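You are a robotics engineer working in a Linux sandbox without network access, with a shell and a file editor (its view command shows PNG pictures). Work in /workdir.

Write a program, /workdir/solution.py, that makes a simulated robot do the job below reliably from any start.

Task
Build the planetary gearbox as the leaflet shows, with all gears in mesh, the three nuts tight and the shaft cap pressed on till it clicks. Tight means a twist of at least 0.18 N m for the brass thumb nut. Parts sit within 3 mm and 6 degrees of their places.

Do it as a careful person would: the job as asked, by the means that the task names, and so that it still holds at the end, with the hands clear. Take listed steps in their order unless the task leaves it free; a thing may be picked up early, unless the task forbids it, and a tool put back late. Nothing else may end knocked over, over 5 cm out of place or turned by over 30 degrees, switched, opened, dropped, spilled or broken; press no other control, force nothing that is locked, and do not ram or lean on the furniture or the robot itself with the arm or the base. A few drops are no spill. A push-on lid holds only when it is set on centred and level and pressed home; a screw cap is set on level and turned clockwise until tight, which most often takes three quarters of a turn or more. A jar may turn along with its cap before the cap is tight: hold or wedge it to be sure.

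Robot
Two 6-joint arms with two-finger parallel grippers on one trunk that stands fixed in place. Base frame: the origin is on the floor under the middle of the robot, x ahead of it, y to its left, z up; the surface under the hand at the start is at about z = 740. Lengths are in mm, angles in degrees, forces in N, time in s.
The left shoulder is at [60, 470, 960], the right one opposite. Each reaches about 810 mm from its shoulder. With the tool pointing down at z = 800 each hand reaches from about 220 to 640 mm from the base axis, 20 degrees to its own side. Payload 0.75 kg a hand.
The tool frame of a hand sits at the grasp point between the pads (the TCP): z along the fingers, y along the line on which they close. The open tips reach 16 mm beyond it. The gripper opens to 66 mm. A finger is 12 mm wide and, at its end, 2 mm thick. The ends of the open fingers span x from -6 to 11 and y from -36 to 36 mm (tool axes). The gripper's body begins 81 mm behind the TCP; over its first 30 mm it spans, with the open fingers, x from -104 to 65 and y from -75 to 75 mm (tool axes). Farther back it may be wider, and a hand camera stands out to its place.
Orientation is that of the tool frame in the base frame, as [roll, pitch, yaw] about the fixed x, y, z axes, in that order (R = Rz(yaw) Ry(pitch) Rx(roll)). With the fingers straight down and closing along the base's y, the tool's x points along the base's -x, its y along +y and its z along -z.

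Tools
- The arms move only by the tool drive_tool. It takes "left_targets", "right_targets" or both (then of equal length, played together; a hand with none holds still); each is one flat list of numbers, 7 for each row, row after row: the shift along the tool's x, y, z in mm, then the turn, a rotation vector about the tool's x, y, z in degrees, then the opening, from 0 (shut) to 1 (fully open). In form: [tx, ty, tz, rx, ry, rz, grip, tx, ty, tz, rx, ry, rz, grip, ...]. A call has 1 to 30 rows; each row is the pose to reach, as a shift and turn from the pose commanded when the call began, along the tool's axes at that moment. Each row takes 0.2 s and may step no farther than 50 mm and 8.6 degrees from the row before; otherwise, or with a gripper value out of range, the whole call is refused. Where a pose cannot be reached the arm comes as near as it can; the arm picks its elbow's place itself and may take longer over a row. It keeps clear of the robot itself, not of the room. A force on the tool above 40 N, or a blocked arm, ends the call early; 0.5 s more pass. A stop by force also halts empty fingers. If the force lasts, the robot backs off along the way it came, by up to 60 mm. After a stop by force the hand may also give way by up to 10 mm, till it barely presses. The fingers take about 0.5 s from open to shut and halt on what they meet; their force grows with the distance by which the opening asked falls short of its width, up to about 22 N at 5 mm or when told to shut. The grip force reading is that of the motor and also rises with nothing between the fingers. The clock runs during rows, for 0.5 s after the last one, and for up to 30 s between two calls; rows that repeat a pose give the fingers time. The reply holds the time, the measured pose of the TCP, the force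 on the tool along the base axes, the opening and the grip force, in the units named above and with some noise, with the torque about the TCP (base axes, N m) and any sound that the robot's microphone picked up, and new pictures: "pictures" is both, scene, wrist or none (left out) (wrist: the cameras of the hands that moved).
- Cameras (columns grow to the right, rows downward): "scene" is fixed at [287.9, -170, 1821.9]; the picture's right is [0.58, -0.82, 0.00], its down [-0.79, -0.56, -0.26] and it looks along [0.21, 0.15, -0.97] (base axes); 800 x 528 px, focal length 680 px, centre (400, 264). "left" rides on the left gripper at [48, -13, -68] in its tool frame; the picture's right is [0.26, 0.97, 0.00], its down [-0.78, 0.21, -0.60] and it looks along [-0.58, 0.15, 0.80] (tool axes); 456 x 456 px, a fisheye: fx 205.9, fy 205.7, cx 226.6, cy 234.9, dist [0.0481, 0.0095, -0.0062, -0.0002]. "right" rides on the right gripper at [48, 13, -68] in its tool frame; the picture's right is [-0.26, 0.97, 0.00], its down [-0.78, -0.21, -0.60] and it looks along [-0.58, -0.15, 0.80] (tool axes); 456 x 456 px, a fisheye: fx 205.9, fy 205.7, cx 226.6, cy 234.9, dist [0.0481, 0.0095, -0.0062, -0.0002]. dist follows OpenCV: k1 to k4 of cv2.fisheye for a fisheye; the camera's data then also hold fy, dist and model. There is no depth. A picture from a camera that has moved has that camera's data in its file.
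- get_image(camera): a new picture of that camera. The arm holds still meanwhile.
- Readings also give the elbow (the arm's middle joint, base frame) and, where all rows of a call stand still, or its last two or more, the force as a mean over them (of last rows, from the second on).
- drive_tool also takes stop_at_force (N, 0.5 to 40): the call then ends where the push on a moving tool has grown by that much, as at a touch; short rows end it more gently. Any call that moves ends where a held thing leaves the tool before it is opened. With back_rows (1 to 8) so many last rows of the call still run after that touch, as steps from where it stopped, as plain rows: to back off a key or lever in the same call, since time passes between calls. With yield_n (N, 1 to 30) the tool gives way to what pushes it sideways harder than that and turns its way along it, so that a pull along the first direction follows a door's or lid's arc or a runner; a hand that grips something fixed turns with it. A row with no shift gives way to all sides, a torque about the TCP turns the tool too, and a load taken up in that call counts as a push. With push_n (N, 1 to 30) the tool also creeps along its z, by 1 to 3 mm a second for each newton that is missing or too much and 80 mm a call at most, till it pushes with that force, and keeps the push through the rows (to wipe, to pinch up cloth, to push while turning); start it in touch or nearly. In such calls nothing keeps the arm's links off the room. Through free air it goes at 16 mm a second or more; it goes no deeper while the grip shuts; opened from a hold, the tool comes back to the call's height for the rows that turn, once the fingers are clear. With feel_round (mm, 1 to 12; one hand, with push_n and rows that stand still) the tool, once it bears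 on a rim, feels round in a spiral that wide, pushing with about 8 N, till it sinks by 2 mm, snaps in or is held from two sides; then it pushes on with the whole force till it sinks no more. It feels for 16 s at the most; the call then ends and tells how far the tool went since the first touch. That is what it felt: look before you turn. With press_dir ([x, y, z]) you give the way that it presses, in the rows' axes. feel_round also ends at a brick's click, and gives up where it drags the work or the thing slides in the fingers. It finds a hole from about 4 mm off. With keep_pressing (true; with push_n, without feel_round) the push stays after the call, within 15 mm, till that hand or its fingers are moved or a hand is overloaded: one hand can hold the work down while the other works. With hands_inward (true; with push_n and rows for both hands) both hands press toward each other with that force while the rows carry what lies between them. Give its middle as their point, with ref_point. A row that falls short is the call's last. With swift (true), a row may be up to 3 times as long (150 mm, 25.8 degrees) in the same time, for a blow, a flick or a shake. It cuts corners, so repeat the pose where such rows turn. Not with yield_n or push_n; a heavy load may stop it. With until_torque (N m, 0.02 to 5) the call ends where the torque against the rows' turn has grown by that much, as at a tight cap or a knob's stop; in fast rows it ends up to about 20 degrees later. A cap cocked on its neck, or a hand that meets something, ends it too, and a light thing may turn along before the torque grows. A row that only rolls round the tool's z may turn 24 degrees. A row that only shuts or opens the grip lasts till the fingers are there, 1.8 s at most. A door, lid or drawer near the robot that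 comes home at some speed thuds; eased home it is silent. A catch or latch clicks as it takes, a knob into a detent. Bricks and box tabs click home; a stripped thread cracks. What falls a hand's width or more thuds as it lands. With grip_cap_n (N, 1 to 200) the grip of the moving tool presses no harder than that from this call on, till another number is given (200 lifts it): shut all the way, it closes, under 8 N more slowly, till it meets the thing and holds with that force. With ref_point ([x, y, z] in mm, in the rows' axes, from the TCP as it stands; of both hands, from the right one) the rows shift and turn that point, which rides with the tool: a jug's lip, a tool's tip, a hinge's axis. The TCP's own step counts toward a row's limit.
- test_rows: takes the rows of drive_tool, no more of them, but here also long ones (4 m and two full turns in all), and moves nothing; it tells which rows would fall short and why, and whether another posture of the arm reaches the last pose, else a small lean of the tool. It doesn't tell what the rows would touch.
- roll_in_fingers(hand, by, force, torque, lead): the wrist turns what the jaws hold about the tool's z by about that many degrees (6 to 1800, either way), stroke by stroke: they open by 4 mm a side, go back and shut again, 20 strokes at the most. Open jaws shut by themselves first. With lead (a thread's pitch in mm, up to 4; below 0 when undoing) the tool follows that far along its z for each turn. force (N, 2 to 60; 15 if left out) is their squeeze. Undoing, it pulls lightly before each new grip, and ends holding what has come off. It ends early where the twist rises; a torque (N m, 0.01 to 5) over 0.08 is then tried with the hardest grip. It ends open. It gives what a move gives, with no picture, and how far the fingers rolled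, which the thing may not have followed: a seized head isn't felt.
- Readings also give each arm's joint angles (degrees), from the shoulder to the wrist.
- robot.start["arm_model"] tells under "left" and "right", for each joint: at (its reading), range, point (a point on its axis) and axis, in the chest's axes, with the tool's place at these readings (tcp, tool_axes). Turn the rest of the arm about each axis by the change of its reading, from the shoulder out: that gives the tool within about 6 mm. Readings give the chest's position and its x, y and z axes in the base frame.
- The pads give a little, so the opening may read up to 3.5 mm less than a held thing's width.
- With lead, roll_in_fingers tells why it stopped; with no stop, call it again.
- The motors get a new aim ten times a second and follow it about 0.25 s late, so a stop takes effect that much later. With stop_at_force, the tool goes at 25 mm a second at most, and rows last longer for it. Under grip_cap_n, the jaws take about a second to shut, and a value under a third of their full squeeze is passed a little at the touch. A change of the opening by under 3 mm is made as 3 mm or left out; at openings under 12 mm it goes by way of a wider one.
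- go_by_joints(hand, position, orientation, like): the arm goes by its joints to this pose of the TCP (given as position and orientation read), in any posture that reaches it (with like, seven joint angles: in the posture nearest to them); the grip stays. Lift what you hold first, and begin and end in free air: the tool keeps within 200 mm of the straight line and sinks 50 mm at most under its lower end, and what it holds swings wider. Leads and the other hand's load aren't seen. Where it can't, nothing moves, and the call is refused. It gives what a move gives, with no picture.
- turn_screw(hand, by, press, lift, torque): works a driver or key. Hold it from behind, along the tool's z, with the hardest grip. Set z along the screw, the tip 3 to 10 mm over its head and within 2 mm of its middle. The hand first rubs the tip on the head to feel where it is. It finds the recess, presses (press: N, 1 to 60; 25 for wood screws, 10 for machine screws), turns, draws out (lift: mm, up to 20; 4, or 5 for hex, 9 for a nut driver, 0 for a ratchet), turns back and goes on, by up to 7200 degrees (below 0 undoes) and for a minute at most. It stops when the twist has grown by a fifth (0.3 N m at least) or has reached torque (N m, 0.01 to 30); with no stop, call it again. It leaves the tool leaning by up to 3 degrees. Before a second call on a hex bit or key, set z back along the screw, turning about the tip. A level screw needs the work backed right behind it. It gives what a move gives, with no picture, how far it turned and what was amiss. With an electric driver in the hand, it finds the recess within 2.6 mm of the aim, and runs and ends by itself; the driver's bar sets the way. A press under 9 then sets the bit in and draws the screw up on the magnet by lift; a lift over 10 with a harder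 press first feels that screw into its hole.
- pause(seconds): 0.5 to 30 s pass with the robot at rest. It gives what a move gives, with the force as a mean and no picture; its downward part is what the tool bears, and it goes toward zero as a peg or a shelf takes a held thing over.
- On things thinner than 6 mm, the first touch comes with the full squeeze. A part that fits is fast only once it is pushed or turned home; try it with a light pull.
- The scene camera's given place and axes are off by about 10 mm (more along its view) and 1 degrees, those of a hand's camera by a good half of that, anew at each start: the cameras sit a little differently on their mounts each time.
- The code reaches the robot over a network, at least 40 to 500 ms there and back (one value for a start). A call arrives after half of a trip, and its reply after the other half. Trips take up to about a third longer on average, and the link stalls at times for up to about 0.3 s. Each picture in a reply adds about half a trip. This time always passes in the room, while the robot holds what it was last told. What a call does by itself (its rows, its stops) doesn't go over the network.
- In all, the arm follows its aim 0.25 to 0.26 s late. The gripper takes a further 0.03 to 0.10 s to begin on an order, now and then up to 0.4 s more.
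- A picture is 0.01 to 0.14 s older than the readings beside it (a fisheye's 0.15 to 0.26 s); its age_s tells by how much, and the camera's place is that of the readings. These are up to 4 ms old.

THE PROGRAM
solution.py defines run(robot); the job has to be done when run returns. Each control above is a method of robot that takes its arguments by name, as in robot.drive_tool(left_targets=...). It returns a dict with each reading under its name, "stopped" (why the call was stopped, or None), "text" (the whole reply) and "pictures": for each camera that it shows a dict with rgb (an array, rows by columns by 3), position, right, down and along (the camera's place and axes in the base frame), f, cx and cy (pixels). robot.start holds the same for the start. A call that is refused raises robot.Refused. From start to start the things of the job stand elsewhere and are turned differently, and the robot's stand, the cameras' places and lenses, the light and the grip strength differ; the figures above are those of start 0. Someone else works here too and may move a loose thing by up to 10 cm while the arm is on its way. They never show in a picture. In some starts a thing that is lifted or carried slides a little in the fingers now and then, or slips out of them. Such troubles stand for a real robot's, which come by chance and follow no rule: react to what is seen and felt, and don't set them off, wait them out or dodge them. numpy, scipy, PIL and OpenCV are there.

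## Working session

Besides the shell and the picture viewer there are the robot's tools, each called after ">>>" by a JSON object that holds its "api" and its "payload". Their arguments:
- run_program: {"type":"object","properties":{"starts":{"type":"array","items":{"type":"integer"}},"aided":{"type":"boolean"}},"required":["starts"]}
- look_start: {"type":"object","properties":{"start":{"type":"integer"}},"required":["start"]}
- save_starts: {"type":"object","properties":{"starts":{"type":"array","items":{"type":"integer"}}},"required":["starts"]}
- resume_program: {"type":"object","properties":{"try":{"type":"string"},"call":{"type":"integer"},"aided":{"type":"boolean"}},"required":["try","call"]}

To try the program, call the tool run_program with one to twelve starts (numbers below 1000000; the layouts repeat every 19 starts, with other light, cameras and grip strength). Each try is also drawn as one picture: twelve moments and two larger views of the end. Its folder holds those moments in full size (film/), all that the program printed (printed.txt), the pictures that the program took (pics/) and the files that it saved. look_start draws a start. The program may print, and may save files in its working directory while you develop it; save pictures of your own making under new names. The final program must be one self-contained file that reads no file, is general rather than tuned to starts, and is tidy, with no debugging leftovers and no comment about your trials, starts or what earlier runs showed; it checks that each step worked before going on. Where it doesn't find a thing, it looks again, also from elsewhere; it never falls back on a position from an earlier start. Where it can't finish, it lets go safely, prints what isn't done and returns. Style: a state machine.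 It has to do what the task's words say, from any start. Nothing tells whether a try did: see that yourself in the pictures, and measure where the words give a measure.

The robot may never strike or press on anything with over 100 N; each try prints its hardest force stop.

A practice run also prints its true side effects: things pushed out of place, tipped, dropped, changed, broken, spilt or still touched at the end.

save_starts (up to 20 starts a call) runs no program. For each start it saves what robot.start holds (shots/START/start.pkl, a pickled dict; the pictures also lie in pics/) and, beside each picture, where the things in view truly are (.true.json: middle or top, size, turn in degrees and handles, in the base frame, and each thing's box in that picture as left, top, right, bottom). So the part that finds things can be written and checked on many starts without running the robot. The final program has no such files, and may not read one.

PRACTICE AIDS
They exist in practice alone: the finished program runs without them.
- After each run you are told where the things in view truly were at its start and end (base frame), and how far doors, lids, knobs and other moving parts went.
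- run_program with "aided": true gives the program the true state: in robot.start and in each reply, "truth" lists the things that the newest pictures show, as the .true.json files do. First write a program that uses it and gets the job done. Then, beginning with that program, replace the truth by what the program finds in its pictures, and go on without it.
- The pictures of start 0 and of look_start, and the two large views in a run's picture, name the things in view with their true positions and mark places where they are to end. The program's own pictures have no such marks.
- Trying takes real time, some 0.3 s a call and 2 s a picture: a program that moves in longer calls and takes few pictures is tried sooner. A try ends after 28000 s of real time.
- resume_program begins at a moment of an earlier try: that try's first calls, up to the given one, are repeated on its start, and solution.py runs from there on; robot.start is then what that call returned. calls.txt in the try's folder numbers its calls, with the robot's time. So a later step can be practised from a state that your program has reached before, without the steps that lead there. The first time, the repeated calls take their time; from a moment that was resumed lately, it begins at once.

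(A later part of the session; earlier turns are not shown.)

```bash
cd /workdir && cat src/d_arm.py src/e_plan.py
```

```text
# --------------------------------------------------------------------------------------
# One arm: its true geometry, its moves and its camera
# --------------------------------------------------------------------------------------
FULL_GAP = 66.0
STILL = np.array([0.015, 0.03, 0.03, 0.08, 0.05, 0.15])
STIFFNESS = np.array([1.4, 4.3, 2.8, 0.45, 1.7, 0.15])
CROSSING_LEVEL, CROSSING_ROOM = 28.0, 13.0
BODY_FRONT, BODY_TOP = 200.0, 890.0
GRIPPER_CORNERS = np.array([(0, -75, -90, 1), (0, 75, -90, 1), (-104, 0, -96, 1), (0, 0, 0, 1)]).T
NO_LOAD = np.zeros((0, 3))
NO_DRUMS = np.zeros((0, 4))


class Trouble(Exception):
    """A move was stopped, or something is not as the step needs it."""


@functools.lru_cache(None)
def gripper_points(gap):
    """Points on the fingers, then on the underside of the gripper's body, in the tool frame."""
    sections = np.array([(-2, 8, 0, 2, 16), (-22, 18, 5, 25, -36), (-27, 28, 6, 31, -50), (-34, 28, 8, 30, -72)], float)
    depths = np.r_[16:-36:-3.5, -36:-73:-6]
    points = []
    for low, high, inner, outer, z in zip(*(np.interp(-depths, -sections[:, 4], column) for column in sections.T)):
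        for x, y in ((low, inner), (low, (inner + outer) / 2), (low, outer), ((low + high) / 2, outer), (high, inner), (high, outer)):
            points += [(x, y + gap / 2, z), (x, -y - gap / 2, z)]
    body = [(x, y, z) for x, z in ((-104, -96), (-92, -90), (-78, -84), (-60, -81), (-45, -81), (-96, -112), (-86, -128))
            for y in (-22, -11, 0, 11, 22)]
    body += [(x, y, -81) for x in (-30, 10) for y in range(-75, 76, 10)] + [(65, y, -81) for y in (-30, -15, 0, 15, 30)]
    return np.array(points, float), np.array(body, float)


def clearance(points, drums):
    """How near the points come to drums (x, y, top, radius) that stand on the table."""
    low, high = points.min(0), points.max(0)
    near = (drums[:, 2] > low[2] - 40) & (np.maximum(low[:2] - drums[:, :2], drums[:, :2] - high[:2]).max(1) < drums[:, 3] + 40)
    if not near.any():
        return 40.0
    drums = drums[near]
    aside = np.hypot(points[:, :1] - drums[:, 0], points[:, 1:2] - drums[:, 1]) - drums[:, 3]
    above = points[:, 2:] - drums[:, 2]
    return float(np.where((aside > 0) & (above > 0), np.hypot(aside, above), np.maximum(aside, above)).min())


def camera_pose(picture):
    axes = np.array([picture["right"], picture["down"], picture["along"]]).T
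    return pose(picture["position"], Rotation.from_matrix(axes).as_matrix())


def shoulder_load(joints):
    """The arm's weight on its shoulder joint, in units of the upper arm's."""
    return np.sin(np.radians(joints[1] + 11)) + 0.85 * np.sin(np.radians(joints[1] + joints[2])) + 0.1


def play_at(joints):
    """How far friction keeps each joint behind its aim."""
    return np.array([0.22, 0.13 + 0.38 * abs(shoulder_load(joints)), 0.55, 0.13, 0.12, 0.26])


def command_for(aim):
    """The pose to command, so that the arm sags to this aim of its joints."""
    return forward(aim - (0, 0.8 * shoulder_load(aim), 0.6, 0, 0.15, 0))


def row_count(first, second):
    """How many rows it takes from one set of joint angles to another."""
    step = twist_between(forward(first), forward(second))
    return max(length(step[:3]) / 8.0, length(step[3:]) / 47.0, abs(second - first).max() / 14.0)


def still_owed(owed, sent, sunk):
    """How far an arm has been sent down without sinking; below 0 while its play is not used up."""
    return max(owed + sent - sunk, 0.0 if sunk > 1.2 else -np.inf)


def ahead_of(tool):
    """The level direction in which the fingers point."""
    return unit(tool[:3, 2] * (1, 1, 0))


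class Hand:
    """Poses are true ones in the frame of the work; joints are as they are read.

    A joint lags behind its aim by its play. slack is the reading less the aim.
    """

    def __init__(self, robot, side):
        self.robot, self.side = robot, side
        self.sign = 1 if side == "left" else -1
        self.given_shoulder = pose((60.0, 470.0 * self.sign, 960.0))
        self.shoulder, self.offsets = self.given_shoulder, np.zeros(6)
        self.slack, self.opening = np.zeros(6), FULL_GAP
        self.reply = self.joints = self.partner = self.fingers = None
        self.read(robot.start)
        picture = robot.start["pictures"][side]
        self.lens = Lens(picture)
        self.given_mount = self.mount = inverse(self.tool) @ camera_pose(picture)
        self.sightings, self.heard = [], ""

    def read(self, reply):
        self.reply = reply
        axes = Rotation.from_euler("xyz", reply[self.side + "_orientation"], degrees=True).as_matrix()
        self.joints = backward(inverse(self.given_shoulder) @ pose(reply[self.side + "_position"], axes))

    @property
    def aim(self):
        return self.joints - self.slack

    @property
    def tool(self):
        return self.tool_at(self.joints)

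    @property
    def gap(self):
        return self.reply[self.side + "_finger_gap"]

    @property
    def lift(self):
        """The upward force on the tool."""
        return self.reply[self.side + "_force"][2]

    @property
    def twist(self):
        """The torque on the tool about the upright."""
        return self.reply[self.side + "_ft_torque"][2]

    @property
    def idle(self):
        """How far the aim can be lowered before the shoulder follows."""
        return max(0.0, -(self.slack + play_at(self.joints))[1] * jacobian(self.joints)[5, 1] - 2)

    @property
    def side_of_wrist(self):
        return np.sign(self.joints[5])

    def tool_at(self, joints):
        return self.shoulder @ forward(joints + self.offsets)

    def joints_for(self, tool):
        joints = backward(inverse(self.shoulder) @ tool) - self.offsets
        joints[..., 5] = wrap(joints[..., 5])
        return joints

    def strain(self, tools):
        """How ill these poses of the tool suit the arm; infinite where it cannot take them."""
        joints = self.joints_for(tools)
        corners = self.given_shoulder @ inverse(self.shoulder) @ tools @ GRIPPER_CORNERS
        off_body = np.maximum(corners[..., 0, :] - BODY_FRONT, corners[..., 2, :] - BODY_TOP).min(-1)
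        room = np.minimum(joint_room(joints), off_body / 2)
        strain = (np.maximum(45 - joints[..., 2], 0) / 14) ** 2 + (np.maximum(28 - joints[..., 4], 0) / 8) ** 2
        strain += (np.maximum(12 - room, 0) / 4.5) ** 2 + (np.maximum(abs(joints[..., 3]) - 50, 0) / 30) ** 2
        strain += (np.maximum(125 - abs(joints[..., 5]), 0) / 60) ** 2
        return np.where(room > 1.5, strain, np.inf)

    def bearing_to(self, place):
        """The heading from the shoulder to a place."""
        return heading(np.asarray(place)[:2] - self.shoulder[:2, 3])

    def from_robot(self, place):
        """A place of the robot's base frame in the frame of the work."""
        return apply(self.shoulder @ inverse(self.given_shoulder), place)

    def within_reach(self, tool, bend=24.0, dip=70.0):
        """The pose, drawn toward the shoulder till the elbow is bent and the upper arm clear of its stop."""
        inward = -toward(self.bearing_to(tool[:3, 3]))
        for _ in range(150):
            joints = self.joints_for(tool)
            if joints[1] < dip and joints[2] > bend:
                break
            tool = shifted(tool, 3 * inward)
        return tool

    def view_pose(self, place, height, swing=20.0, lean=35.0):
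        """A pose above the place with the camera looking down on it, or as near as the arm gets."""
        axes = tool_axes(self.bearing_to(place) - self.sign * swing, lean)
        return self.within_reach(pose((place[0], place[1], height), axes), 28, 63)

    def park_pose(self):
        place = self.from_robot((390, 450 * self.sign, 1020))
        return self.view_pose(place, place[2], lean=25)

    # ----- pictures and calibration

    def shot(self, reply=None):
        picture = (reply or self.robot.get_image(camera=self.side))["pictures"][self.side]
        joints = backward(inverse(self.given_shoulder) @ camera_pose(picture) @ inverse(self.given_mount))
        return self.locate(Shot(picture["rgb"], self.lens, joints, self.gap))

    def locate(self, shot):
        shot.locate(self.tool_at(shot.joints) @ self.mount, self.mount)
        return shot

    def learn(self, shot, fit):
        """Refit shoulder, joint offsets and camera mount to all sightings of the base; return the worst miss."""
        spread = np.linalg.inv(fit.information + 1e-4 * np.eye(6)) + np.diag(np.square([0.1] * 3 + [0.4] * 3))
        self.sightings.append((shot.joints, inverse(shot.camera) @ fit.frame, np.linalg.cholesky(np.linalg.inv(spread)).T))
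        finger_weight = np.linalg.cholesky(self.fingers.information + np.diag([2.0] * 3 + [0.01] * 3)).T

        def model(change):
            return (nudged(self.shoulder, change[:6]), self.offsets + np.r_[0, change[6:11]],
                    nudged(self.mount, change[11:]))

        def misses(change):
            shoulder, offsets, mount = model(change)
            seen = [weight @ own_twist(shoulder @ forward(joints + offsets) @ mount @ base, np.eye(4))
                    for joints, base, weight in self.sightings]
            return np.concatenate([miss / np.sqrt(1 + length(miss) / 6) for miss in seen]
                                  + [shoulder[2, :2] / 0.005, [(shoulder[2, 3] + DISC_LEVEL - 960) / 12], offsets / 2.5,
                                     finger_weight @ twist_between(np.eye(4), self.fingers.frame @ inverse(mount))])
        for _ in range(3):
            now = misses(np.zeros(17))
            slopes = np.array([(misses(0.01 * step) - now) / 0.01 for step in np.eye(17)]).T
            self.shoulder, self.offsets, self.mount = model(-np.linalg.solve(slopes.T @ slopes + 1e-4 * np.eye(17),
                                                                             slopes.T @ now))
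        return max(length((self.tool_at(joints) @ self.mount @ base)[:2, 3]) for joints, base, _ in self.sightings)

    # ----- moves

    def send(self, aims, look=False, **options):
        """Drive through these aims of the joints. With look, return a picture from the last one."""
        steps = [self.aim]
        rest = 2 if row_count(self.aim, aims[-1]) < 0.5 else 4
        for aim in list(aims) + [aims[-1]] * rest * look:
            count = row_count(steps[-1], aim) / (3 if options.get("swift") else 1)
            steps += list(np.linspace(steps[-1], aim, int(count) + 2)[1:])
        for first in range(0, len(steps) - 1, 30):
            start, chunk = inverse(command_for(steps[first])), steps[first + 1:first + 31]
            moves = [start @ command_for(aim) for aim in chunk]
            rows = [float(value) for move in moves for value in (*move[:3, 3], *turn_of(move), self.opening / FULL_GAP)]
            if look and first + 31 >= len(steps):
                options["pictures"] = "wrist"
            reply = self.robot.drive_tool(**{self.side + "_targets": rows}, **options)
            for hand, aim in ((self, chunk[-1]), (self.partner, self.partner.aim)):
                hand.read(reply)
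                hand.slack = np.zeros(6) if reply["stopped"] else wrap(hand.joints - aim)
            if "out of reach" in reply["text"]:
                self.slack = np.clip(self.slack, -play_at(self.joints), play_at(self.joints))
            self.heard += " ".join(line for line in reply["text"].split("\n") if line.startswith("heard"))
            if reply["stopped"]:
                raise Trouble(reply["stopped"].split(";")[0])
        return self.shot(self.reply) if look else None

    def move(self, *tools, pace=25.0, look=False):
        """Go through these poses of the tool in free air, with the play of the joints taken up beforehand."""
        path = [self.joints] + [np.clip(self.joints_for(tool), JOINT_LOW, JOINT_HIGH) for tool in tools]
        aims, lead = [], -self.slack
        for here, goal in zip(path, path[1:]):
            lead = np.where(abs(goal - here) > STILL, np.sign(goal - here) * play_at(goal), lead)
            count = max(row_count(here, goal) * 1.1, length(forward(goal)[:3, 3] - forward(here)[:3, 3]) / pace)
            aims += list(np.linspace(here, goal, int(count) + 2)[1:] + lead)
        shot = self.send(aims, look)
        moved, play = self.joints - path[0], play_at(self.joints)
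        nearby = np.where(abs(moved) > 0.6 * play, -np.sign(moved) * play, self.slack)
        self.slack = np.clip(np.where(abs(np.diff(path, axis=0)).sum(0) > 1.5, (self.slack - lead) / 2, nearby), -play, play)
        return shot

    def lifted(self, tool, rise):
        return self.within_reach(raised(tool, rise), 19, 72) if rise else tool

    def is_clear(self, tool, drums, load, slack=0.0):
        placed = apply(tool, np.vstack([*gripper_points(round(self.opening)), load]))
        return placed[:, 2].min() > CROSSING_LEVEL - slack and clearance(placed, drums) > CROSSING_ROOM - slack

    def rise_to_clear(self, tool, drums, load=NO_LOAD):
        """By how much the gripper and its load must be lifted from this pose to be well clear of all drums."""
        return next((rise for rise in range(0, 200, 6) if self.is_clear(self.lifted(tool, rise), drums, load)), 200)

    def travel(self, goal, drums, load=NO_LOAD, look=False):
        """Rise till the gripper and its load clear all drums, cross over and come down to the goal."""
        tools = self.tool, goal
        rises = [self.rise_to_clear(tool, drums, load) for tool in tools]
        for _ in range(40):
            ends = np.clip(self.joints_for(np.array([self.lifted(*end) for end in zip(tools, rises)])), JOINT_LOW, JOINT_HIGH)
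            if all(self.is_clear(self.tool_at(joints), drums, load, 3) for joints in np.linspace(*ends, 2 * int(row_count(*ends)) + 3)):
                break
            rises[int(tools[1][2, 3] + rises[1] < tools[0][2, 3] + rises[0])] += 12
        up, down = ([self.lifted(tool, rise * share) for share in (0, 1 / 3, 2 / 3, 1)] if rise else [tool]
                    for tool, rise in zip(tools, rises))
        return self.move(*up[1:], *down[::-1], pace=40, look=look)

    def peek(self, tool, drums, load=NO_LOAD):
        """A picture from this pose, or from as far above it as is safe."""
        return self.travel(self.lifted(tool, self.rise_to_clear(tool, drums, load)), drums, load, look=True)

    def sweep(self, tools, opening, look=False, **options):
        """Set the fingers, then swing through these poses, of which the first is about the present one."""
        joints = self.joints_for(np.array(tools))
        self.opening = opening
        steps = np.diff(joints, axis=0)
        aims = joints[1:] + 1.1 * play_at(joints.mean(0)) * np.tanh(50 * steps / abs(steps).max(1, keepdims=True))
        return self.send([self.aim, *aims], look, swift=True, **options)

    def steered(self, point, shift, roll=0.0):
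        """An aim that shifts a point of the tool: down by the arm, sideways by the wrist, which has little play."""
        axes = self.tool[:3, :3]
        sway = np.radians(np.cross(axes.T, axes @ (point + (0, 0, WRIST_TO_TCP))))
        tilt = np.linalg.solve(sway[:2, :2].T, shift[:2] - roll * sway[2, :2])
        spin = np.r_[tilt, roll]
        aim = forward(self.aim) @ pose(-WRIST_TO_TCP * UP) @ pose(axes=turn(spin)) @ pose(WRIST_TO_TCP * UP)
        return backward(raised(aim, shift[2] - spin @ sway[:, 2]))

    def glide(self, point, shift, roll=0.0):
        """One small step of a point of the tool."""
        self.send([self.steered(point, shift, roll)])

    def jiggle(self, point, shift, radius, roll, phase):
        """Such a step, with a small circle round its end and a roll to and fro."""
        self.send([self.steered(point, shift + radius * toward(phase + angle), roll * np.sin(np.radians(angle)))
                   for angle in np.arange(60.0, 361.0, 60.0)] + [self.steered(point, shift)])

    def settle(self, point, spot, beyond=0.0):
        """Let a point of the tool down to the spot, and up to so far beyond it till it bears; return how far above the spot it is."""
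        owed = -self.idle
        for _ in range(30):
            miss = spot - apply(self.tool, point)
            near = beyond and miss[2] > -2.5
            if miss[2] > beyond - 0.8 or owed > (3 if near else 9):
                break
            down = float(np.clip(-0.55 * miss[2], 1.6, 5.0))
            self.glide(point, np.r_[0.6 * miss[:2] * (owed < 2), -down])
            above = (apply(self.tool, point) - spot)[2]
            owed = still_owed(owed, down, -miss[2] - above)
            if beyond and not near and above < 2.5:
                owed = min(owed, 1.0)
        return (apply(self.tool, point) - spot)[2]

    def press(self, point, force):
        """Bear straight down with a point of the tool that is in touch."""
        levers = np.degrees(jacobian(self.joints + self.offsets, point)[5]) / 1000
        lead = -force * levers / STIFFNESS
        goal = self.joints + lead + np.sign(lead) * play_at(self.joints) * (abs(lead) > 0.2)
        self.send([(self.aim + goal) / 2, goal, goal])

    def relax(self):
        """Stop pressing."""
        self.send([self.joints - self.slack / 2, self.joints])

    def grip(self, opening, look=False):
        self.opening = float(np.clip(opening, 0, FULL_GAP))
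        return self.send([self.aim], look)


# --------------------------------------------------------------------------------------
# Choosing hands, holds and places
# --------------------------------------------------------------------------------------
TAKING_ROOM, LEAVING_ROOM = 14.0, 7.0
RELAY_COST, NO_WAY_COST = 5.0, 40.0
FIRST_TURN, STROKE_GAP = 36.0, 42.0


class Carry:
    """A way to carry a part: the hand, its hold, where the part is to go, and whether that is only a place on the way."""

    def __init__(self, hand, hold, goal, cost):
        self.hand, self.hold, self.goal, self.cost = hand, hold, goal, cost
        self.held = self.taken = inverse(hold.tool)
        self.relay, self.source = False, None


def turned_goals(frame, period):
    """All poses in which a part that looks the same after this turn fills the frame."""
    return np.array([spun(frame, angle) for angle in np.arange(0.0, 359.0, period or 4.0)])


def posture(hand, tools):
    """What these poses cost: the arm's strain, an unhandy lean, a camera below the fingers, a slanting grip."""
    lean = np.degrees(np.arccos(np.clip(-tools[..., 2, 2], -1, 1)))
    return (hand.strain(tools) + ((lean - 36) / 17) ** 2 + (2.5 * np.maximum(0.25 - tools[..., 2, 0], 0)) ** 2
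            + (tools[..., 2, 1] / 0.17) ** 2)


def crowding(tool, gap, drums, floor=TABLE):
    """What it costs that the gripper comes this near to the drums and the floor."""
    fingers, body = (apply(tool, points) for points in gripper_points(round(gap)))
    room = min(fingers[:, 2].min() - floor + 5, body[:, 2].min() - min(BOARD, floor + 4) - 2, clearance(fingers, drums),
               clearance(fingers + 10 * UP, drums) - 3, clearance(body, drums) - 4)
    return 8.0 / room if room > 1.0 else 16.0 - 8.0 * room if room > -1.5 else np.inf


def ways_to_take(hand, part, drums):
    """(cost, hold) for the different ways in which this hand can take a part, the best first."""
    kind, kept = part.kind, {}
    floor = min(BOARD, apply(part.frame, kind.outline)[:, 2].min())
    drums, tools = np.vstack([drums, part.drums]), part.frame @ kind.tools
    costs = posture(hand, tools) + [hold.cost for hold in kind.holds] + sum(10 * (tools[:, :3, 1] @ line) ** 8 for line in part.failed_grips)
    sides = np.sign(hand.joints_for(tools)[:, 5])
    for index in np.argsort(costs)[:(costs < NO_WAY_COST).sum()]:
        hold = kind.holds[index]
        group = sides[index], hold.lean, hold.width, round(hold.azimuth % kind.period if kind.period else 0)
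        least = kept.get(group, (np.inf,))[0]
        if costs[index] + 0.6 < least:
            cost = costs[index] + crowding(tools[index], hold.width + TAKING_ROOM, drums, floor)
            if cost < least:
                kept[group] = cost, hold
    return sorted(kept.values(), key=lambda way: way[0])


def way_to_leave(hand, tool, width, goals, drums, side, twist=0.0, limit=NO_WAY_COST):
    """The cost and the goal at which a part is best let go, given the tool's pose in the part's frame.

    With twist, the hand must be able to turn the part on by that much.
    """
    ends = [goals @ pose(axes=about_z(angle)) @ tool for angle in {0.0, -twist}]
    sides = [np.sign(hand.joints_for(tools)[:, 5]) for tools in ends]
    costs = np.mean([posture(hand, tools) for tools in ends], 0) + 2.5 * (sides[0] != side)
    costs[sides[0] != sides[-1]] = np.inf
    best = limit, None
    for index in np.argsort(costs):
        if costs[index] + 0.3 >= best[0]:
            break
        cost = costs[index] + max(crowding(tools[index], width + LEAVING_ROOM, drums) for tools in ends)
        if cost < best[0]:
            best = cost, goals[index]
    return best


def best_carry(takings, part, goals, drums, twist=0.0, limit=NO_WAY_COST, seating=True):
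    """The best way to bring a part to one of the goals, or None. takings holds each hand's ways to take it."""
    best = None
    for hand, ways in takings.items():
        for cost, hold in ways:
            cost += seating * hold.wobble
            if cost >= limit:
                continue
            side = np.sign(hand.joints_for(part.frame @ hold.tool)[5])
            rest, goal = way_to_leave(hand, hold.tool, hold.width, goals, drums, side, twist, limit - cost)
            if goal is not None:
                best, limit = Carry(hand, hold, goal, cost + rest), cost + rest
    return best


def resting_poses(part, spot):
    """Poses in which a part can be laid down at a spot, each with all the poses that look like it."""
    kind = part.kind
    upright = [pose(spot + kind.depth * UP, about_z(angle)) for angle in np.arange(0.0, max(kind.period, 1), 30.0)]
    poses = [turned_goals(frame, kind.period if kind.period > 60 else 0) for frame in upright]
    if lean_of(part.frame) > 55:
        poses += [[pose(spot + kind.radius * UP, about_z(angle) @ part.frame[:3, :3]) @ pose(kind.depth / 2 * UP)]
                  for angle in np.arange(0.0, 360.0, 30.0)]
    return [np.array(frames) for frames in poses]


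def plan_carry(hands, part, goals, drums, twist, rests):
    """The best way to bring a part to a goal, or to a resting pose from which the rest of the way is easier."""
    takings = {hand: ways_to_take(hand, part, drums) for hand in hands}
    best = best_carry(takings, part, goals, drums, twist)
    least = min([ways[0][0] for ways in takings.values() if ways], default=np.inf) + RELAY_COST + 3
    for frames in rests:
        limit = best.cost if best else 2 * NO_WAY_COST
        if limit < least:
            break
        first = best_carry(takings, part, frames, drums, limit=min(NO_WAY_COST, limit - RELAY_COST - 2), seating=False)
        if first:
            resting = Part(part.kind, frames[0])
            second = best_carry({hand: ways_to_take(hand, resting, drums) for hand in hands}, resting, goals, drums, twist)
            first.cost += RELAY_COST + (second.cost if second else NO_WAY_COST + length(resting.place) / 20)
            if first.cost < limit:
                best, first.relay = first, True
    return best


def nut_tool(top, azimuth, lean):
    return pose(top) @ Hold(-6.5 * UP, azimuth, lean, 0.0).tool


def plan_strokes(hand, top, drums):
    """(cost, lean, first azimuth, last azimuth) of the best clockwise swing of this hand about a nut."""
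    best = np.inf, None, None, None
    azimuths = hand.bearing_to(top) + np.arange(110.0, -111.0, -2.0)
    for lean in LEANS:
        tools = np.array([nut_tool(top, azimuth, lean) for azimuth in azimuths])
        costs = posture(hand, tools)
        for index in np.flatnonzero(np.isfinite(costs)):
            costs[index] += crowding(tools[index], STROKE_GAP + 4, drums)
        costs[np.flatnonzero(abs(np.diff(hand.joints_for(tools)[:, 5])) > 90)] = np.inf
        for count in (24, 20, 16, 12):
            worst = np.lib.stride_tricks.sliding_window_view(costs, count).max(1) + 200 / count
            if worst.min() < best[0]:
                best = worst.min(), lean, azimuths[worst.argmin()], azimuths[worst.argmin() + count - 1]
    return best


def gripper_hull(tool, gap):
    fingers, body = gripper_points(round(gap))
    camera = [(x, y, -62) for x in (35, 65) for y in (-30, 0, 30)]
    return apply(tool, np.vstack([fingers[::5], camera, body, body - 35 * UP, body * (0.5, 0.5, 1) - 80 * UP]))


def plan_touch(hand, spots, drums, others=NO_LOAD):
    """(cost, tool) for pressing with shut fingers on the handiest of these spots, away from the other gripper's points."""
    tools = np.array([pose(spot - axes @ CORNER, axes) for spot in spots for swing in (-55, -35, -18, 18, 35, 55) for lean in LEANS[:-1]
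                      for axes in [tool_axes(hand.bearing_to(spot) + swing, lean)]])
    costs, best = hand.strain(tools) + ((1 + tools[:, 2, 2]) / 0.2) ** 2, (np.inf, None)
    for index in np.argsort(costs):
        if costs[index] + 0.3 >= best[0]:
            break
        apart = cdist(gripper_hull(tools[index], 3), others).min(initial=200.0)
        cost = costs[index] + crowding(tools[index], 3, drums) + (60 / (apart - 22) if apart > 24 else np.inf)
        if cost < best[0]:
            best = cost, tools[index]
    return best
```

```bash
cd /workdir && cat src/f_survey.py src/g_work.py src/h_skills.py
```

```text
# --------------------------------------------------------------------------------------
# Finding loose parts by their colours, and measuring them by their edges
# --------------------------------------------------------------------------------------
class Look:
    """The inner and outer radius of a part's top face, and the run of tints that it takes on, with their spread."""

    def __init__(self, inner, outer, spread, *tints):
        self.inner, self.outer, self.spread = inner, outer, spread
        self.tints = np.float32(np.vstack([np.linspace(first, second, 5) for first, second in zip(tints, tints[1:])]))

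    def likeness(self, tints):
        flat = tints.reshape(-1, 3).T
        apart = ((self.tints ** 2).sum(1)[:, None] - 2 * self.tints @ flat).min(0) + (flat ** 2).sum(0)
        return np.exp(-apart / self.spread ** 2).reshape(tints.shape[:-1])


LOOKS = {COVER: Look(9, 17, 0.13, (-0.11, 0.24, 0.01), (-0.11, 0.25, 0.14)),
         RING: Look(54, 63, 0.3, (0.65, 0.2, -0.2), (1.1, 0.2, -0.27)),
         CRANK: Look(7, 13, 0.35, (-0.8, -0.42, 0.06), (-1.5, -0.52, -0.05)),
         SUN: Look(8, 17, 0.22, (0.05, -0.78, 0.03), (0.07, -1.25, 0.0)),
         PLANET: Look(6, 17, 0.3, (-0.6, 0.24, 0.06), (-1.35, 0.25, 0.0)),
         BEARING: Look(5.5, 10, 0.16, (-0.2, 0.47, -0.03), (-0.37, 0.72, -0.15)),
         CAP: Look(0, 8.0, 0.12, (0.27, -0.03, 0.02), (0.48, -0.55, -0.07), (0.48, -0.3, -0.2), (0.36, -0.2, -0.06)),
         NUT: Look(4.5, 12, 0.13, (0.1, -0.55, -0.08), (0.0, -0.35, 0.07), (-0.12, -0.12, 0.16), (-0.13, 0.22, 0.19)),
         DOWEL: Look(0, 3.5, 0.11, (-0.09, 0.21, -0.08), (-0.11, 0.26, 0.14))}
WORKTOP = Look(0, 0, 0.17, (0.0, 0.0, -0.25), (0.0, 0.0, 0.0), (0.07, -0.05, 0.08), (0.0, 0.03, 0.12))
SEARCH_STEP = 2.0


def mean_in(image, inner, outer):
    """At each point of a search grid, the mean between two radii."""
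    apart = np.linalg.norm(level_grid(ORIGIN, SEARCH_STEP * np.ceil(outer / SEARCH_STEP), SEARCH_STEP), axis=-1)
    kernel = np.float32((apart >= inner) & (apart <= outer))
    return cv2.filter2D(image, -1, kernel / kernel.sum(), borderType=cv2.BORDER_CONSTANT)


def room_on(grid, drums):
    """How far each point of a search grid is from the nearest drum."""
    clear = np.ones(grid.shape[:2], np.uint8)
    for x, y, _, radius in drums:
        middle = np.round(((x, y) - grid[0, 0, :2]) / SEARCH_STEP)
        cv2.circle(clear, (int(middle[0]), int(middle[1])), round(radius / SEARCH_STEP), 0, -1)
    return SEARCH_STEP * np.minimum(cv2.distanceTransform(clear, cv2.DIST_L2, 5), 200)


def views_of(grid, shots):
    """For each picture that shows some of a level grid: the picture, that window of the grid, its pixels and their weights."""
    for shot in shots:
        window = tuple(slice(*np.searchsorted(line, (middle - 300, middle + 300)))
                       for line, middle in ((grid[:, 0, 1], shot.eye[1]), (grid[0, :, 0], shot.eye[0])))
        if grid[window].size:
            pixels = shot.pixels(grid[window])
            nearness = np.exp(-(np.linalg.norm(grid[window] - shot.eye, axis=-1) / 240) ** 3)
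            yield shot, window, pixels, np.float32(nearness * (sample(shot.free, pixels) > 3))


def sight(kind, shots, middle, reach, taken):
    """(score, rough frame) of what looks like this kind of part and lies clear of the taken drums, the best first."""
    look = LOOKS[kind]
    grid = level_grid(np.r_[middle[:2], BOARD + kind.depth], reach, SEARCH_STEP)
    total, weights = np.zeros(grid.shape[:2]), np.full(grid.shape[:2], 0.08)
    room = room_on(grid, taken)
    for shot, window, pixels, nearness in views_of(grid, shots):
        seen, tints = np.float32(nearness > 0), sample(shot.tint, pixels)
        likeness = look.likeness(tints)
        strange = np.maximum(1.5 * likeness, (1 - WORKTOP.likeness(tints)) * (room[window] > 0))
        face, face_seen = (mean_in(image, look.inner, look.outer) for image in (likeness * seen, seen))
        around, around_seen = (mean_in(image, look.outer + 7, look.outer + 13) for image in (strange * seen, seen))
        score = face / (face_seen + 0.05) * np.clip(1 - around / (around_seen + 0.05), 0, 1)
        weight = face_seen ** 3 * cv2.dilate(nearness, np.ones((5, 5)))
        total[window] += weight * (score + cv2.dilate(score, np.ones((5, 5)))) / 2
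        weights[window] += weight
    score = cv2.GaussianBlur(total / weights, (0, 0), 1.0)
    if kind is not RING:
        score *= (room > min(look.outer, 6)) * np.clip(room / (look.outer + 12), 0.6, 1)
    found = []
    while len(found) < 8 and score.max() > 0.12:
        place = grid[np.unravel_index(score.argmax(), score.shape)]
        share, frame = rough_frame(kind, shots, place)
        found.append((score.max() * share, frame))
        score[np.linalg.norm(grid - place, axis=-1) < 2 * look.outer + 6] = 0
    return sorted(found, key=lambda pair: -pair[0])


def rough_frame(kind, shots, place):
    """A level frame at the place, turned so that the part's arms lie on its colour, and the share of them that does."""
    if kind.period < 60:
        return 1.0, pose(place)
    bulk = np.array(kind.shape.bulk)
    arms = bulk[(bulk[:, 2] == 0) & bulk[:, :2].any(1), :3]
    frames = [pose(place, about_z(angle)) for angle in np.arange(0.0, kind.period, 3.0)]
    points = np.array([apply(frame, arms) for frame in frames])
    weights = np.array([shot.sees(points) / length(shot.eye - place) ** 4 for shot in shots]) + 1e-16
    likeness = [LOOKS[kind].likeness(sample(shot.tint, shot.pixels(points))) for shot in shots]
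    shares = ndimage.gaussian_filter1d(np.average(likeness, 0, weights).mean(1), 2.0, mode="wrap")
    return shares.max(), frames[shares.argmax()]


def mosaic(shots, grid, values, unseen):
    """At each point of a search grid, the mean of values(picture, pixels) over the pictures that show it."""
    total, weights = np.full(grid.shape[:2], 0.05 * unseen), np.full(grid.shape[:2], 0.05)
    for shot, window, pixels, nearness in views_of(grid, shots):
        weight = cv2.erode(nearness, np.ones((5, 5))) ** 2
        total[window] += weight * values(shot, pixels)
        weights[window] += weight
    return total / weights


def roughness(shot, pixels):
    """How much a picture shows at these pixels of a search grid besides bare worktop."""
    soft = cv2.GaussianBlur(shot.tint, (0, 0), 0.9) * np.float32((2.0, 2.0, 3.3))
    lines = np.linalg.norm(soft - cv2.GaussianBlur(soft, (0, 0), 2.2), axis=-1) / 0.035
    return mean_in(np.clip(np.maximum(sample(lines, pixels), 2 - 3 * WORKTOP.likeness(sample(shot.tint, pixels))), 0, 2), 0, 5)


def board_edges(shots, grid):
    """Drums along the inside of the board's edges: the first long lines round the base where the tint changes."""
    redness = mosaic(shots, grid, lambda shot, pixels: sample(shot.tint, pixels) @ (1.0, -0.3, 0.0), 0.0)
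    middle, ends = len(grid) // 2, []
    for image, reach in ((redness, 150), (redness.T, 60)):
        steps = abs(ndimage.gaussian_filter1d(image[middle - reach:middle + reach], 1.2, axis=1, order=1))
        steps = np.quantile(steps, 0.2, axis=0)
        for side in (-1, 1):
            outward = steps[middle::side]
            ends.append(side * (SEARCH_STEP * np.argmax(outward > 0.45 * outward.max()) - 12))
    corners = grid[middle, middle] + [(ends[i], ends[j], 0) for i, j in ((0, 2), (1, 2), (1, 3), (0, 3), (0, 2))]
    middles = np.vstack([np.linspace(first, second, int(length(second - first) / 10) + 2) for first, second in zip(corners, corners[1:])])
    return np.c_[middles, np.full(len(middles), 15.0)]


def hex_turn(shot, top):
    """By how many teeth the flats of the sun's hexagon are turned from the x of its top's frame, in a picture from above."""
    flats = np.arange(0.0, 360.0, 60.0) + np.array([[0.0], [20.0], [40.0]])
    outline = toward(flats) + np.linspace(-0.5, 0.5, 7)[:, None, None, None] * toward(flats + 90)
    shifts = level_grid(ORIGIN, 2.1, 0.3).reshape(-1, 1, 1, 1, 3)
    inside, outside = (sample(shot.plane("yellow"), shot.pixels(apply(top, shifts + radius * outline))) for radius in (5.3, 6.5))
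    return (inside - outside).mean((1, 3)).max(0).argmax()


RESTING_TILTS = {PLANET: (16,), RING: (7,), BEARING: (18,), NUT: (18, 36), CAP: (28, 90)}


def best_fit(shots, kind, starts, others, tilt=5.0, reaches=(6, 4, 3, 2, 1.5)):
    """The fit from these starting poses that matches the most edges."""
    spread = (0.01, 0.01, 5, 4, 4, 4) if kind is DOWEL else (tilt, tilt, 5, 4, 4, 4)
    return max((fit_shape(shots, kind.shape, frame, spread, reaches, others) for frame in starts), key=lambda fit: fit.count)


def tooth_phases(kind, frame):
    return [spun(frame, angle) for angle in (np.arange(3) * kind.period / 3 if 0 < kind.period < 60 else [0.0])]


def measure(kind, shots, rough, others):
    """A loose part's pose from close views, the last of them from above, however it is tilted."""
    ray = (shots[-1].eye - rough[:3, 3]) / (shots[-1].eye - rough[:3, 3])[2]
    fit = best_fit(shots, kind, [frame for rise in (-7, 0, 6) for frame in tooth_phases(kind, shifted(rough, rise * ray))], others)
    if fit.share < 0.8 and kind in RESTING_TILTS:
        starts = [frame for tilt in RESTING_TILTS[kind] for axis in toward(np.arange(0.0, 360.0, 60 if tilt < 30 else 30))
                  for rise in (-6, 1) for frame in tooth_phases(kind, pose(
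                      rough[:3, 3] + (rise - kind.depth / 3) * ray, turn(tilt * axis) @ rough[:3, :3]) @ pose(kind.depth / 3 * UP))]
        fit = max(fit, best_fit(shots, kind, starts, others), key=lambda fit: fit.count)
    fit = best_fit(shots, kind, tooth_phases(kind, fit.frame), others, reaches=(3, 2, 1.5))
    level = fit_shape(shots, kind.shape, levelled(fit.frame), (0.01, 0.01, 5, 4, 4, 4), (3, 2, 1.5), others)
    return level if lean_of(fit.frame) < 140 / kind.radius and level.count > 0.8 * fit.count else fit


# --------------------------------------------------------------------------------------
# Calibration: each arm learns its true geometry from its own fingers and from the base
# --------------------------------------------------------------------------------------
CALIBRATION_VIEWS = ((40, 130, 20, 40), (150, 110, 15, 50), (30, 110, 55, 45), (110, 190, 60, 20), (60, 95, 15, 30), (0, 80, 25, 42))


def calibrate(hand, attempt):
    """Tie the hand to the frame of the base as it stands; raise Trouble if that fails."""
    hand.shoulder, hand.offsets, hand.mount, hand.sightings = hand.given_shoulder, np.zeros(6), hand.given_mount, []
    shots = []
    for gap in (66, 33, 10):
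        hand.opening = gap
        spot = np.array([470, hand.sign * (60 + 2.5 * gap), 0]) + 70 * min(attempt, 1) * toward(140.0 * attempt)
        shots.append(hand.move(hand.view_pose(spot, 960), pace=45, look=True))
    hand.fingers = fit_mount(shots, hand.given_mount)
    hand.mount, hand.opening = hand.fingers.frame, FULL_GAP
    found = [(fit, shot) for shot in shots for fit in [find_base(hand.locate(shot), DISC_LEVEL)] if fit]
    note(hand.side, 'mount', twist_between(hand.given_mount, hand.mount), hand.fingers.share, [(f.count, round(f.share, 2)) for f, _ in found])  # dev
    if not found or hand.fingers.share < 0.4:
        raise Trouble(f"the {hand.side} camera does not see the base and its own fingers")
    fit, shot = max(found, key=lambda pair: pair[0].count)
    to_work = inverse(pose(np.r_[fit.frame[:2, 3], DISC_LEVEL], about_z(yaw_of(fit.frame))))
    hand.shoulder, fit.frame = to_work @ hand.shoulder, to_work @ fit.frame
    miss = hand.learn(hand.locate(shot), fit)
    for back, height, swing, lean in CALIBRATION_VIEWS:
        place = -back * toward(hand.bearing_to(ORIGIN) - hand.sign * swing)
        shot = hand.move(hand.view_pose(place, height, swing, lean), pace=45, look=True)
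        fit = fit_shape([shot], BASE_SHAPE, np.eye(4), (3, 3, 3, 15, 15, 15), (14, 10, 7, 4, 2.5, 1.5, 1.5))
        if fit.share < 0.6:
            shot = hand.shot()
            fit = find_base(shot, 0.0)
        if fit:
            miss = hand.learn(shot, fit)
            note('   ', twist_between(np.eye(4), fit.frame), fit.share, fit.count, miss)  # dev
        if miss > 6:
            break
    note('offsets', hand.offsets, 'shoulder', twist_between(np.eye(4), hand.shoulder))  # dev
    if miss > 6 or len(hand.sightings) < 6:
        raise Trouble(f"the {hand.side} camera's views of the base do not agree")


# --------------------------------------------------------------------------------------
# What is known of the worktop: the base, the parts and the free places
# --------------------------------------------------------------------------------------
SURVEY_SPOTS = ((-40, 60), (-170, 60), (-170, 230), (-150, 400), (-30, 420), (-40, 240), (80, 400), (80, 230), (70, 70))


class Work:
    def __init__(self):
        self.base, self.parts = np.eye(4), []
        self.middle = self.bare = None
        self.pegs = self.edges = self.decoys = NO_DRUMS
        self.spares = {}

    @property
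    def grid(self):
        return level_grid(self.middle, 540, SEARCH_STEP)

    def drums(self, but=None):
        return np.vstack([placed_bulk(BASE_SHAPE, self.base)] + [part.drums for part in self.parts if part is not but])

    def taken(self, but):
        """The drums in which a part need not be looked for. The disc is among them unless the part may lie on it."""
        on_disc = length((but.place - self.base[:3, 3])[:2]) < DISC_RADIUS + 40
        return np.vstack([self.drums(but)[int(on_disc):], self.decoys])

    def solids(self, but=None):
        return placed_solids(BASE_SHAPE, self.base) + [solid for part in self.parts if part is not but
                                                       for solid in placed_solids(part.kind.shape, part.frame)]

    def seated(self, kind):
        return [part for part in self.parts if part.kind is kind and part.seat]

    def loose(self, kind):
        return [part for part in self.parts if part.kind is kind and not part.seat]

    def take_stock(self, shots):
        """Find all parts that are not yet seated, the pegs beside them and the bare patches."""
        self.parts = [part for part in self.parts if part.seat]
        for kind in LOOKS:
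            missing = sum(seat.kind is kind for seat in SEATS) - len(self.seated(kind))
            if missing:
                found = sight(kind, shots, self.base[:3, 3], 540, np.vstack([self.drums(), self.decoys]))
                self.parts += [Part(kind, frame) for _, frame in found[:missing]]
                self.spares[kind] = found[missing:]
                note(kind.name, *['%.2f@%d,%d' % (score, *frame[:2, 3]) for score, frame in found[:missing + 1]])  # dev
        self.middle = np.r_[self.base[:2, 3], BOARD]
        rough, self.edges = mosaic(shots, self.grid, roughness, 1.0), board_edges(shots, self.grid)
        self.bare = rough < max(0.66, 1.6 * np.median(rough[rough < 0.9]))
        room = room_on(self.grid, self.drums())
        pegs = self.grid[::2, ::2][((ndimage.distance_transform_edt(~self.bare) * SEARCH_STEP > 6.5) & (room > 7) & (room < 45))[::2, ::2]]
        self.pegs = np.c_[pegs[:, :2], np.tile((2.0, 2.0), (len(pegs), 1))]

    def rests(self, part, hands):
        """Poses in which the part can be laid down on a bare patch, those that suit both arms first."""
        grid = self.grid
        room = np.float32(np.minimum(ndimage.distance_transform_edt(self.bare) * SEARCH_STEP + 3, room_on(grid, np.vstack([self.drums(part), self.edges]))))
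        spots, spot_room = grid[::5, ::5].reshape(-1, 3), room[::5, ::5].ravel()
        spots[(abs(spots - self.edges[:, :3].mean(0)) > np.ptp(self.edges[:, :3], axis=0) / 2 + 15)[:, :2].any(1), 2] = TABLE
        reach = np.max([np.linalg.norm(spots - hand.shoulder[:3, 3], axis=1) for hand in hands], 0)
        merit = np.minimum(spot_room, 45) - np.maximum(reach, 640) / 3 - np.linalg.norm(spots - self.base[:3, 3], axis=1) / 8
        merit[(spot_room < min(part.kind.radius, 20) + 8) | (reach > 900)] = -np.inf
        for _ in range(18):
            if np.isfinite(merit.max()):
                spot = spots[merit.argmax()]
                merit[np.linalg.norm(spots - spot, axis=1) < 45] = -np.inf
                for frames in resting_poses(part, spot):
                    drums = Part(part.kind, frames[0]).drums
                    if (sample(room, (drums[:, :2] - grid[0, 0, :2]) / SEARCH_STEP) > drums[:, 3] + 6).all():
                        yield frames

    def seat_frames(self, seat):
        """Where a part meets its seat as things stand now, and where it comes to rest; both at the height of rest."""
        rest = self.base @ pose(seat.place + seat.top * UP)
        pins = [part for part in self.parts if part.seat and part.kind in (DOWEL, SUN) and length(part.seat.place - seat.place) < 1]
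        if seat.kind is PLANET:
            sun = self.seated(SUN)[0]
            rest = pose(rest[:3, 3], about_z(2 * heading(pins[0].place - sun.place) - yaw_of(sun.frame) + 190))
        elif seat.kind is RING:
            sides = np.array([heading(planet.place - rest[:3, 3]) for planet in self.seated(PLANET)])
            phases = sides + (wrap(np.array([yaw_of(planet.frame) for planet in self.seated(PLANET)]) - sides, 20) + 10) / 3
            rest = pose(rest[:3, 3], about_z(np.angle(np.exp(54j * np.radians(phases)).sum(), deg=True) / 54))
        elif seat.kind is COVER:
            rest = spun(rest, 60)
        elif seat.kind is CRANK:
            rest = pose(rest[:3, 3], pins[0].frame[:3, :3])
        on_pin = pins and seat.kind not in (RING, COVER)
        return pose(np.r_[pins[0].place[:2], rest[2, 3]], rest[:3, :3]) if on_pin else rest, rest

    def turn_sun(self, teeth):
        """Turn the sun's frame on by whole teeth. Its x is taken to point at a flat of the hexagon."""
        sun = self.seated(SUN)[0]
        sun.frame = spun(sun.frame, teeth * SUN.period)

    def goals(self, seat):
        """All poses in which a part may be let go at its seat."""
        frame = raised(self.seat_frames(seat)[1], seat.free + 2 * (seat.kind in (BEARING, PLANET)))
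        return turned_goals(frame, seat.period)

    def move_base(self, frame):
        for part in self.parts:
            if part.seat:
                part.frame = frame @ inverse(self.base) @ part.frame
        self.base = frame

    def fit_base(self, shot, but=None, reaches=(10, 7, 4, 2.5, 1.5, 1.5)):
        covers = [cover for cover in self.seated(COVER) if cover is not but]
        shape = base_shape(True, range(len(self.seated(DOWEL)), 3), not self.seated(SUN), not self.seated(RING), not covers)
        for cover in covers:
            shape.join(COVER.shape, inverse(self.base) @ cover.frame)
        level = pose(np.r_[self.base[:2, 3], 0], about_z(yaw_of(self.base)))
        fit = fit_shape([shot], shape, self.base, (0.2, 0.2, 1, 3, 3, 0.4), reaches, self.solids(), level)
        shot.marks[:] = [m for m in shot.marks if len(m[0].points) != len(shape.points)] + [(shape, fit.frame, self.solids())]  # dev
        return fit

    def anchor(self, shot, but=None, **options):
        """Refit the base, with all that sits on it, to a picture; return whether it was seen."""
        fit = self.fit_base(shot, but, **options)
        note('  base', twist_between(np.eye(4), fit.frame), fit.share, fit.count)  # dev
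        if fit.share > 0.53 and fit.count > 40:
            self.move_base(fit.frame)
        return fit.share > 0.53 and fit.count > 40

    def align(self, shots, but):
        """Anchor the base to each picture in turn, and make their cameras agree on it; return whether it was seen."""
        seen = []
        for shot in shots:
            before = self.base
            if self.anchor(shot, but):
                for earlier in seen:
                    earlier.locate(self.base @ inverse(before) @ earlier.camera, earlier.mount)
                seen.append(shot)
        return bool(seen)

    def find_again(self, shot):
        """Like anchor, for a base that may have been shifted and turned."""
        before, fits = self.base, []
        for place in (before[:3, 3], find_disc(shot, 0.0)):
            for angle in np.arange(-42, 43, 6.0) if place is not None else ():
                self.move_base(pose(np.r_[place[:2], 0], about_z(yaw_of(before) + angle)))
                fits.append(self.fit_base(shot))
        self.move_base(max(fits, key=lambda fit: fit.count).frame)
        if self.anchor(shot):
            return True
        self.move_base(before)
        return False

    def follow(self, shots):
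        """Refit the seated dowels and gears, which lean and turn a little in their seats."""
        for part in self.parts:
            if part.seat and part.kind in ((SUN,) if self.seated(COVER) else (DOWEL, SUN, PLANET)):
                others = self.solids(part)
                fit = max((fit_shape(shots, part.kind.shape, frame, (0.01, 0.01, 4, 1.5, 1.5, 0.01), others=others)
                           for frame in tooth_phases(part.kind, part.frame)), key=lambda fit: fit.count)
                note('  seated', part.kind.name, twist_between(part.frame, fit.frame)[2:5], fit.share, fit.count)  # dev
                if fit.share > 0.4 and fit.count > 15:
                    slip = yaw_of(part.frame) - yaw_of(fit.frame)
                    part.frame = spun(fit.frame, slip - wrap(slip, part.kind.period or 1))
                shots[-1].marks.append((part.kind.shape, part.frame, others))  # dev


# --------------------------------------------------------------------------------------
# Handwork: feeling a part into its seat, and running a nut down
# --------------------------------------------------------------------------------------
NUT_SEATED, NUT_TORQUE, THREAD_PITCH, RUN_UP = 57.4, 0.18, 1.0, 4.0


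def feel_in(hand, foot, mouth, bottom, seat):
    """Ease the foot of a held part down through the mouth to the bottom, stirring it where it sticks.

    Return how far above the bottom the foot stays.
    """
    owed, stalls, waits, lowest = -hand.idle, 0, 5, np.inf
    log = []  # dev
    for _ in range(60):
        here = apply(hand.tool, foot)
        rise = here[2] - bottom[2]
        miss = (bottom + (mouth - bottom) * np.clip((rise - seat.rim + 8) / 5, 0, 1) - here)[:2]
        if rise < lowest - 1:
            lowest, stalls = rise, 0
        near, astray = rise < seat.rim + 1.2, length(miss) > 0.5
        log.append('%.1f(%.1f %.1f)' % (rise, *miss))  # dev
        if rise <= seat.free or owed > 14 or stalls >= (2 if rise < seat.free + 1.5 else 5):
            break
        if rise > seat.rim + 2.8:
            down = float(np.clip((rise - seat.rim - 2) / 2, 1.3, 4))
            hand.glide(foot, np.r_[0.5 * miss, -down])
        elif rise > seat.rim + 0.3 and astray and waits:
            down, waits = 0.0, waits - 1
            hand.glide(foot, np.r_[0.5 * miss, 0], 0.6 * (-1) ** waits)
        elif owed < 2.8 or not near:
            down = 1.6 if rise > seat.rim - 2 else float(np.clip(rise - seat.free + 0.4, 1.3, 2.6))
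            hand.glide(foot, np.r_[0.5 * astray * miss, -down])
        else:
            down, stalls = 0.8 * bool(stalls), stalls + 1
            hand.jiggle(foot, np.r_[0.8 * miss, -down if down else 1.0], 0.8 + 0.35 * stalls, seat.roll, 100.0 * stalls)
            log.append('J')  # dev
        sunk = here[2] - apply(hand.tool, foot)[2]
        owed = still_owed(owed, down, sunk)
        if not near and rise - sunk < seat.rim + 1.2:
            owed = min(owed, 1.0)
    note('  lowered to %.1f owed %.1f:' % (rise, owed), *log[3:])  # dev
    return rise


def touch(hand, tool, drums):
    """Bring the shut fingers down on what lies at the corner of this pose."""
    hand.opening = 3.0
    hand.travel(raised(tool, 30), drums)
    hand.move(raised(tool, 12), pace=12)
    above = hand.settle(CORNER, apply(tool, CORNER) + 2 * UP, 6.0)
    note('  touched', above, hand.lift)  # dev
    if abs(above) > 5:
        raise Trouble("the fingers do not rest where they should")


class Strokes:
    """Swings of a hand about a nut. The arm's errors at both ends of the swing are learned and made up for.

    The fingers shut only after a short run-up, since the joints jerk as their friction changes sides.
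    """

    def __init__(self, hand, top, lean, first, last):
        self.hand, self.lean, self.first, self.last = hand, lean, first - RUN_UP, last
        self.top = self.seen = top
        self.lead_first, self.lead_last = np.zeros(3), np.zeros(3)

    @property
    def start(self):
        return nut_tool(self.seen, self.first, self.lean)

    def tools(self, count=5):
        return [nut_tool(self.top + lead, azimuth, self.lean) for lead, azimuth in
                zip(np.linspace(self.lead_first, self.lead_last, count), np.linspace(self.first, self.last, count))]

    def error(self, azimuth):
        return apply(self.hand.tool, CORNER) - apply(nut_tool(self.top, azimuth, self.lean), CORNER)

    def swing_back(self, opening, gain, look=False):
        """Open and swing to the start, about the place where the nut was last seen."""
        self.top = self.seen
        tools = self.tools()
        behind = nut_tool(self.top + self.lead_first, self.first + RUN_UP, self.lean)
        shot = self.hand.sweep([*tools[:0:-1], behind, tools[0]], opening, look)
        self.lead_first = self.lead_first - gain * self.error(self.first)
        return shot

    def rehearse(self):
        """Swing with open fingers till both ends are met well; return whether they are."""
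        self.top = self.seen
        for count in range(7):
            self.hand.sweep(self.tools(), STROKE_GAP + 2)
            at_end = self.error(self.last)
            self.lead_last = self.lead_last - 0.7 * at_end
            self.swing_back(STROKE_GAP + 2, 0.7)
            miss = max(length(self.error(self.first)), length(at_end))
            note('  dry', self.error(self.first), at_end, self.lead_first, self.lead_last)  # dev
            if count and miss < 1.6:
                break
        return miss < 3.5

    def turn(self, rows=4, look=False, **options):
        """Grip, turn, open and swing back. Return the twist at the end of the turn and, with look, a picture."""
        at_start = self.error(self.first)  # dev
        self.hand.sweep(self.tools(rows + 1), 0.0, **options)
        twist, gap = self.hand.twist, self.hand.gap
        note('  stroke', at_start.round(1), self.error(self.last).round(1), gap, twist, self.hand.partner.lift, self.lead_first.round(1), self.lead_last.round(1))  # dev
        shot = self.swing_back(STROKE_GAP - 3, 0.3, look)
        if gap < 20:
            raise Trouble("the fingers missed the nut")
        return twist, shot
```

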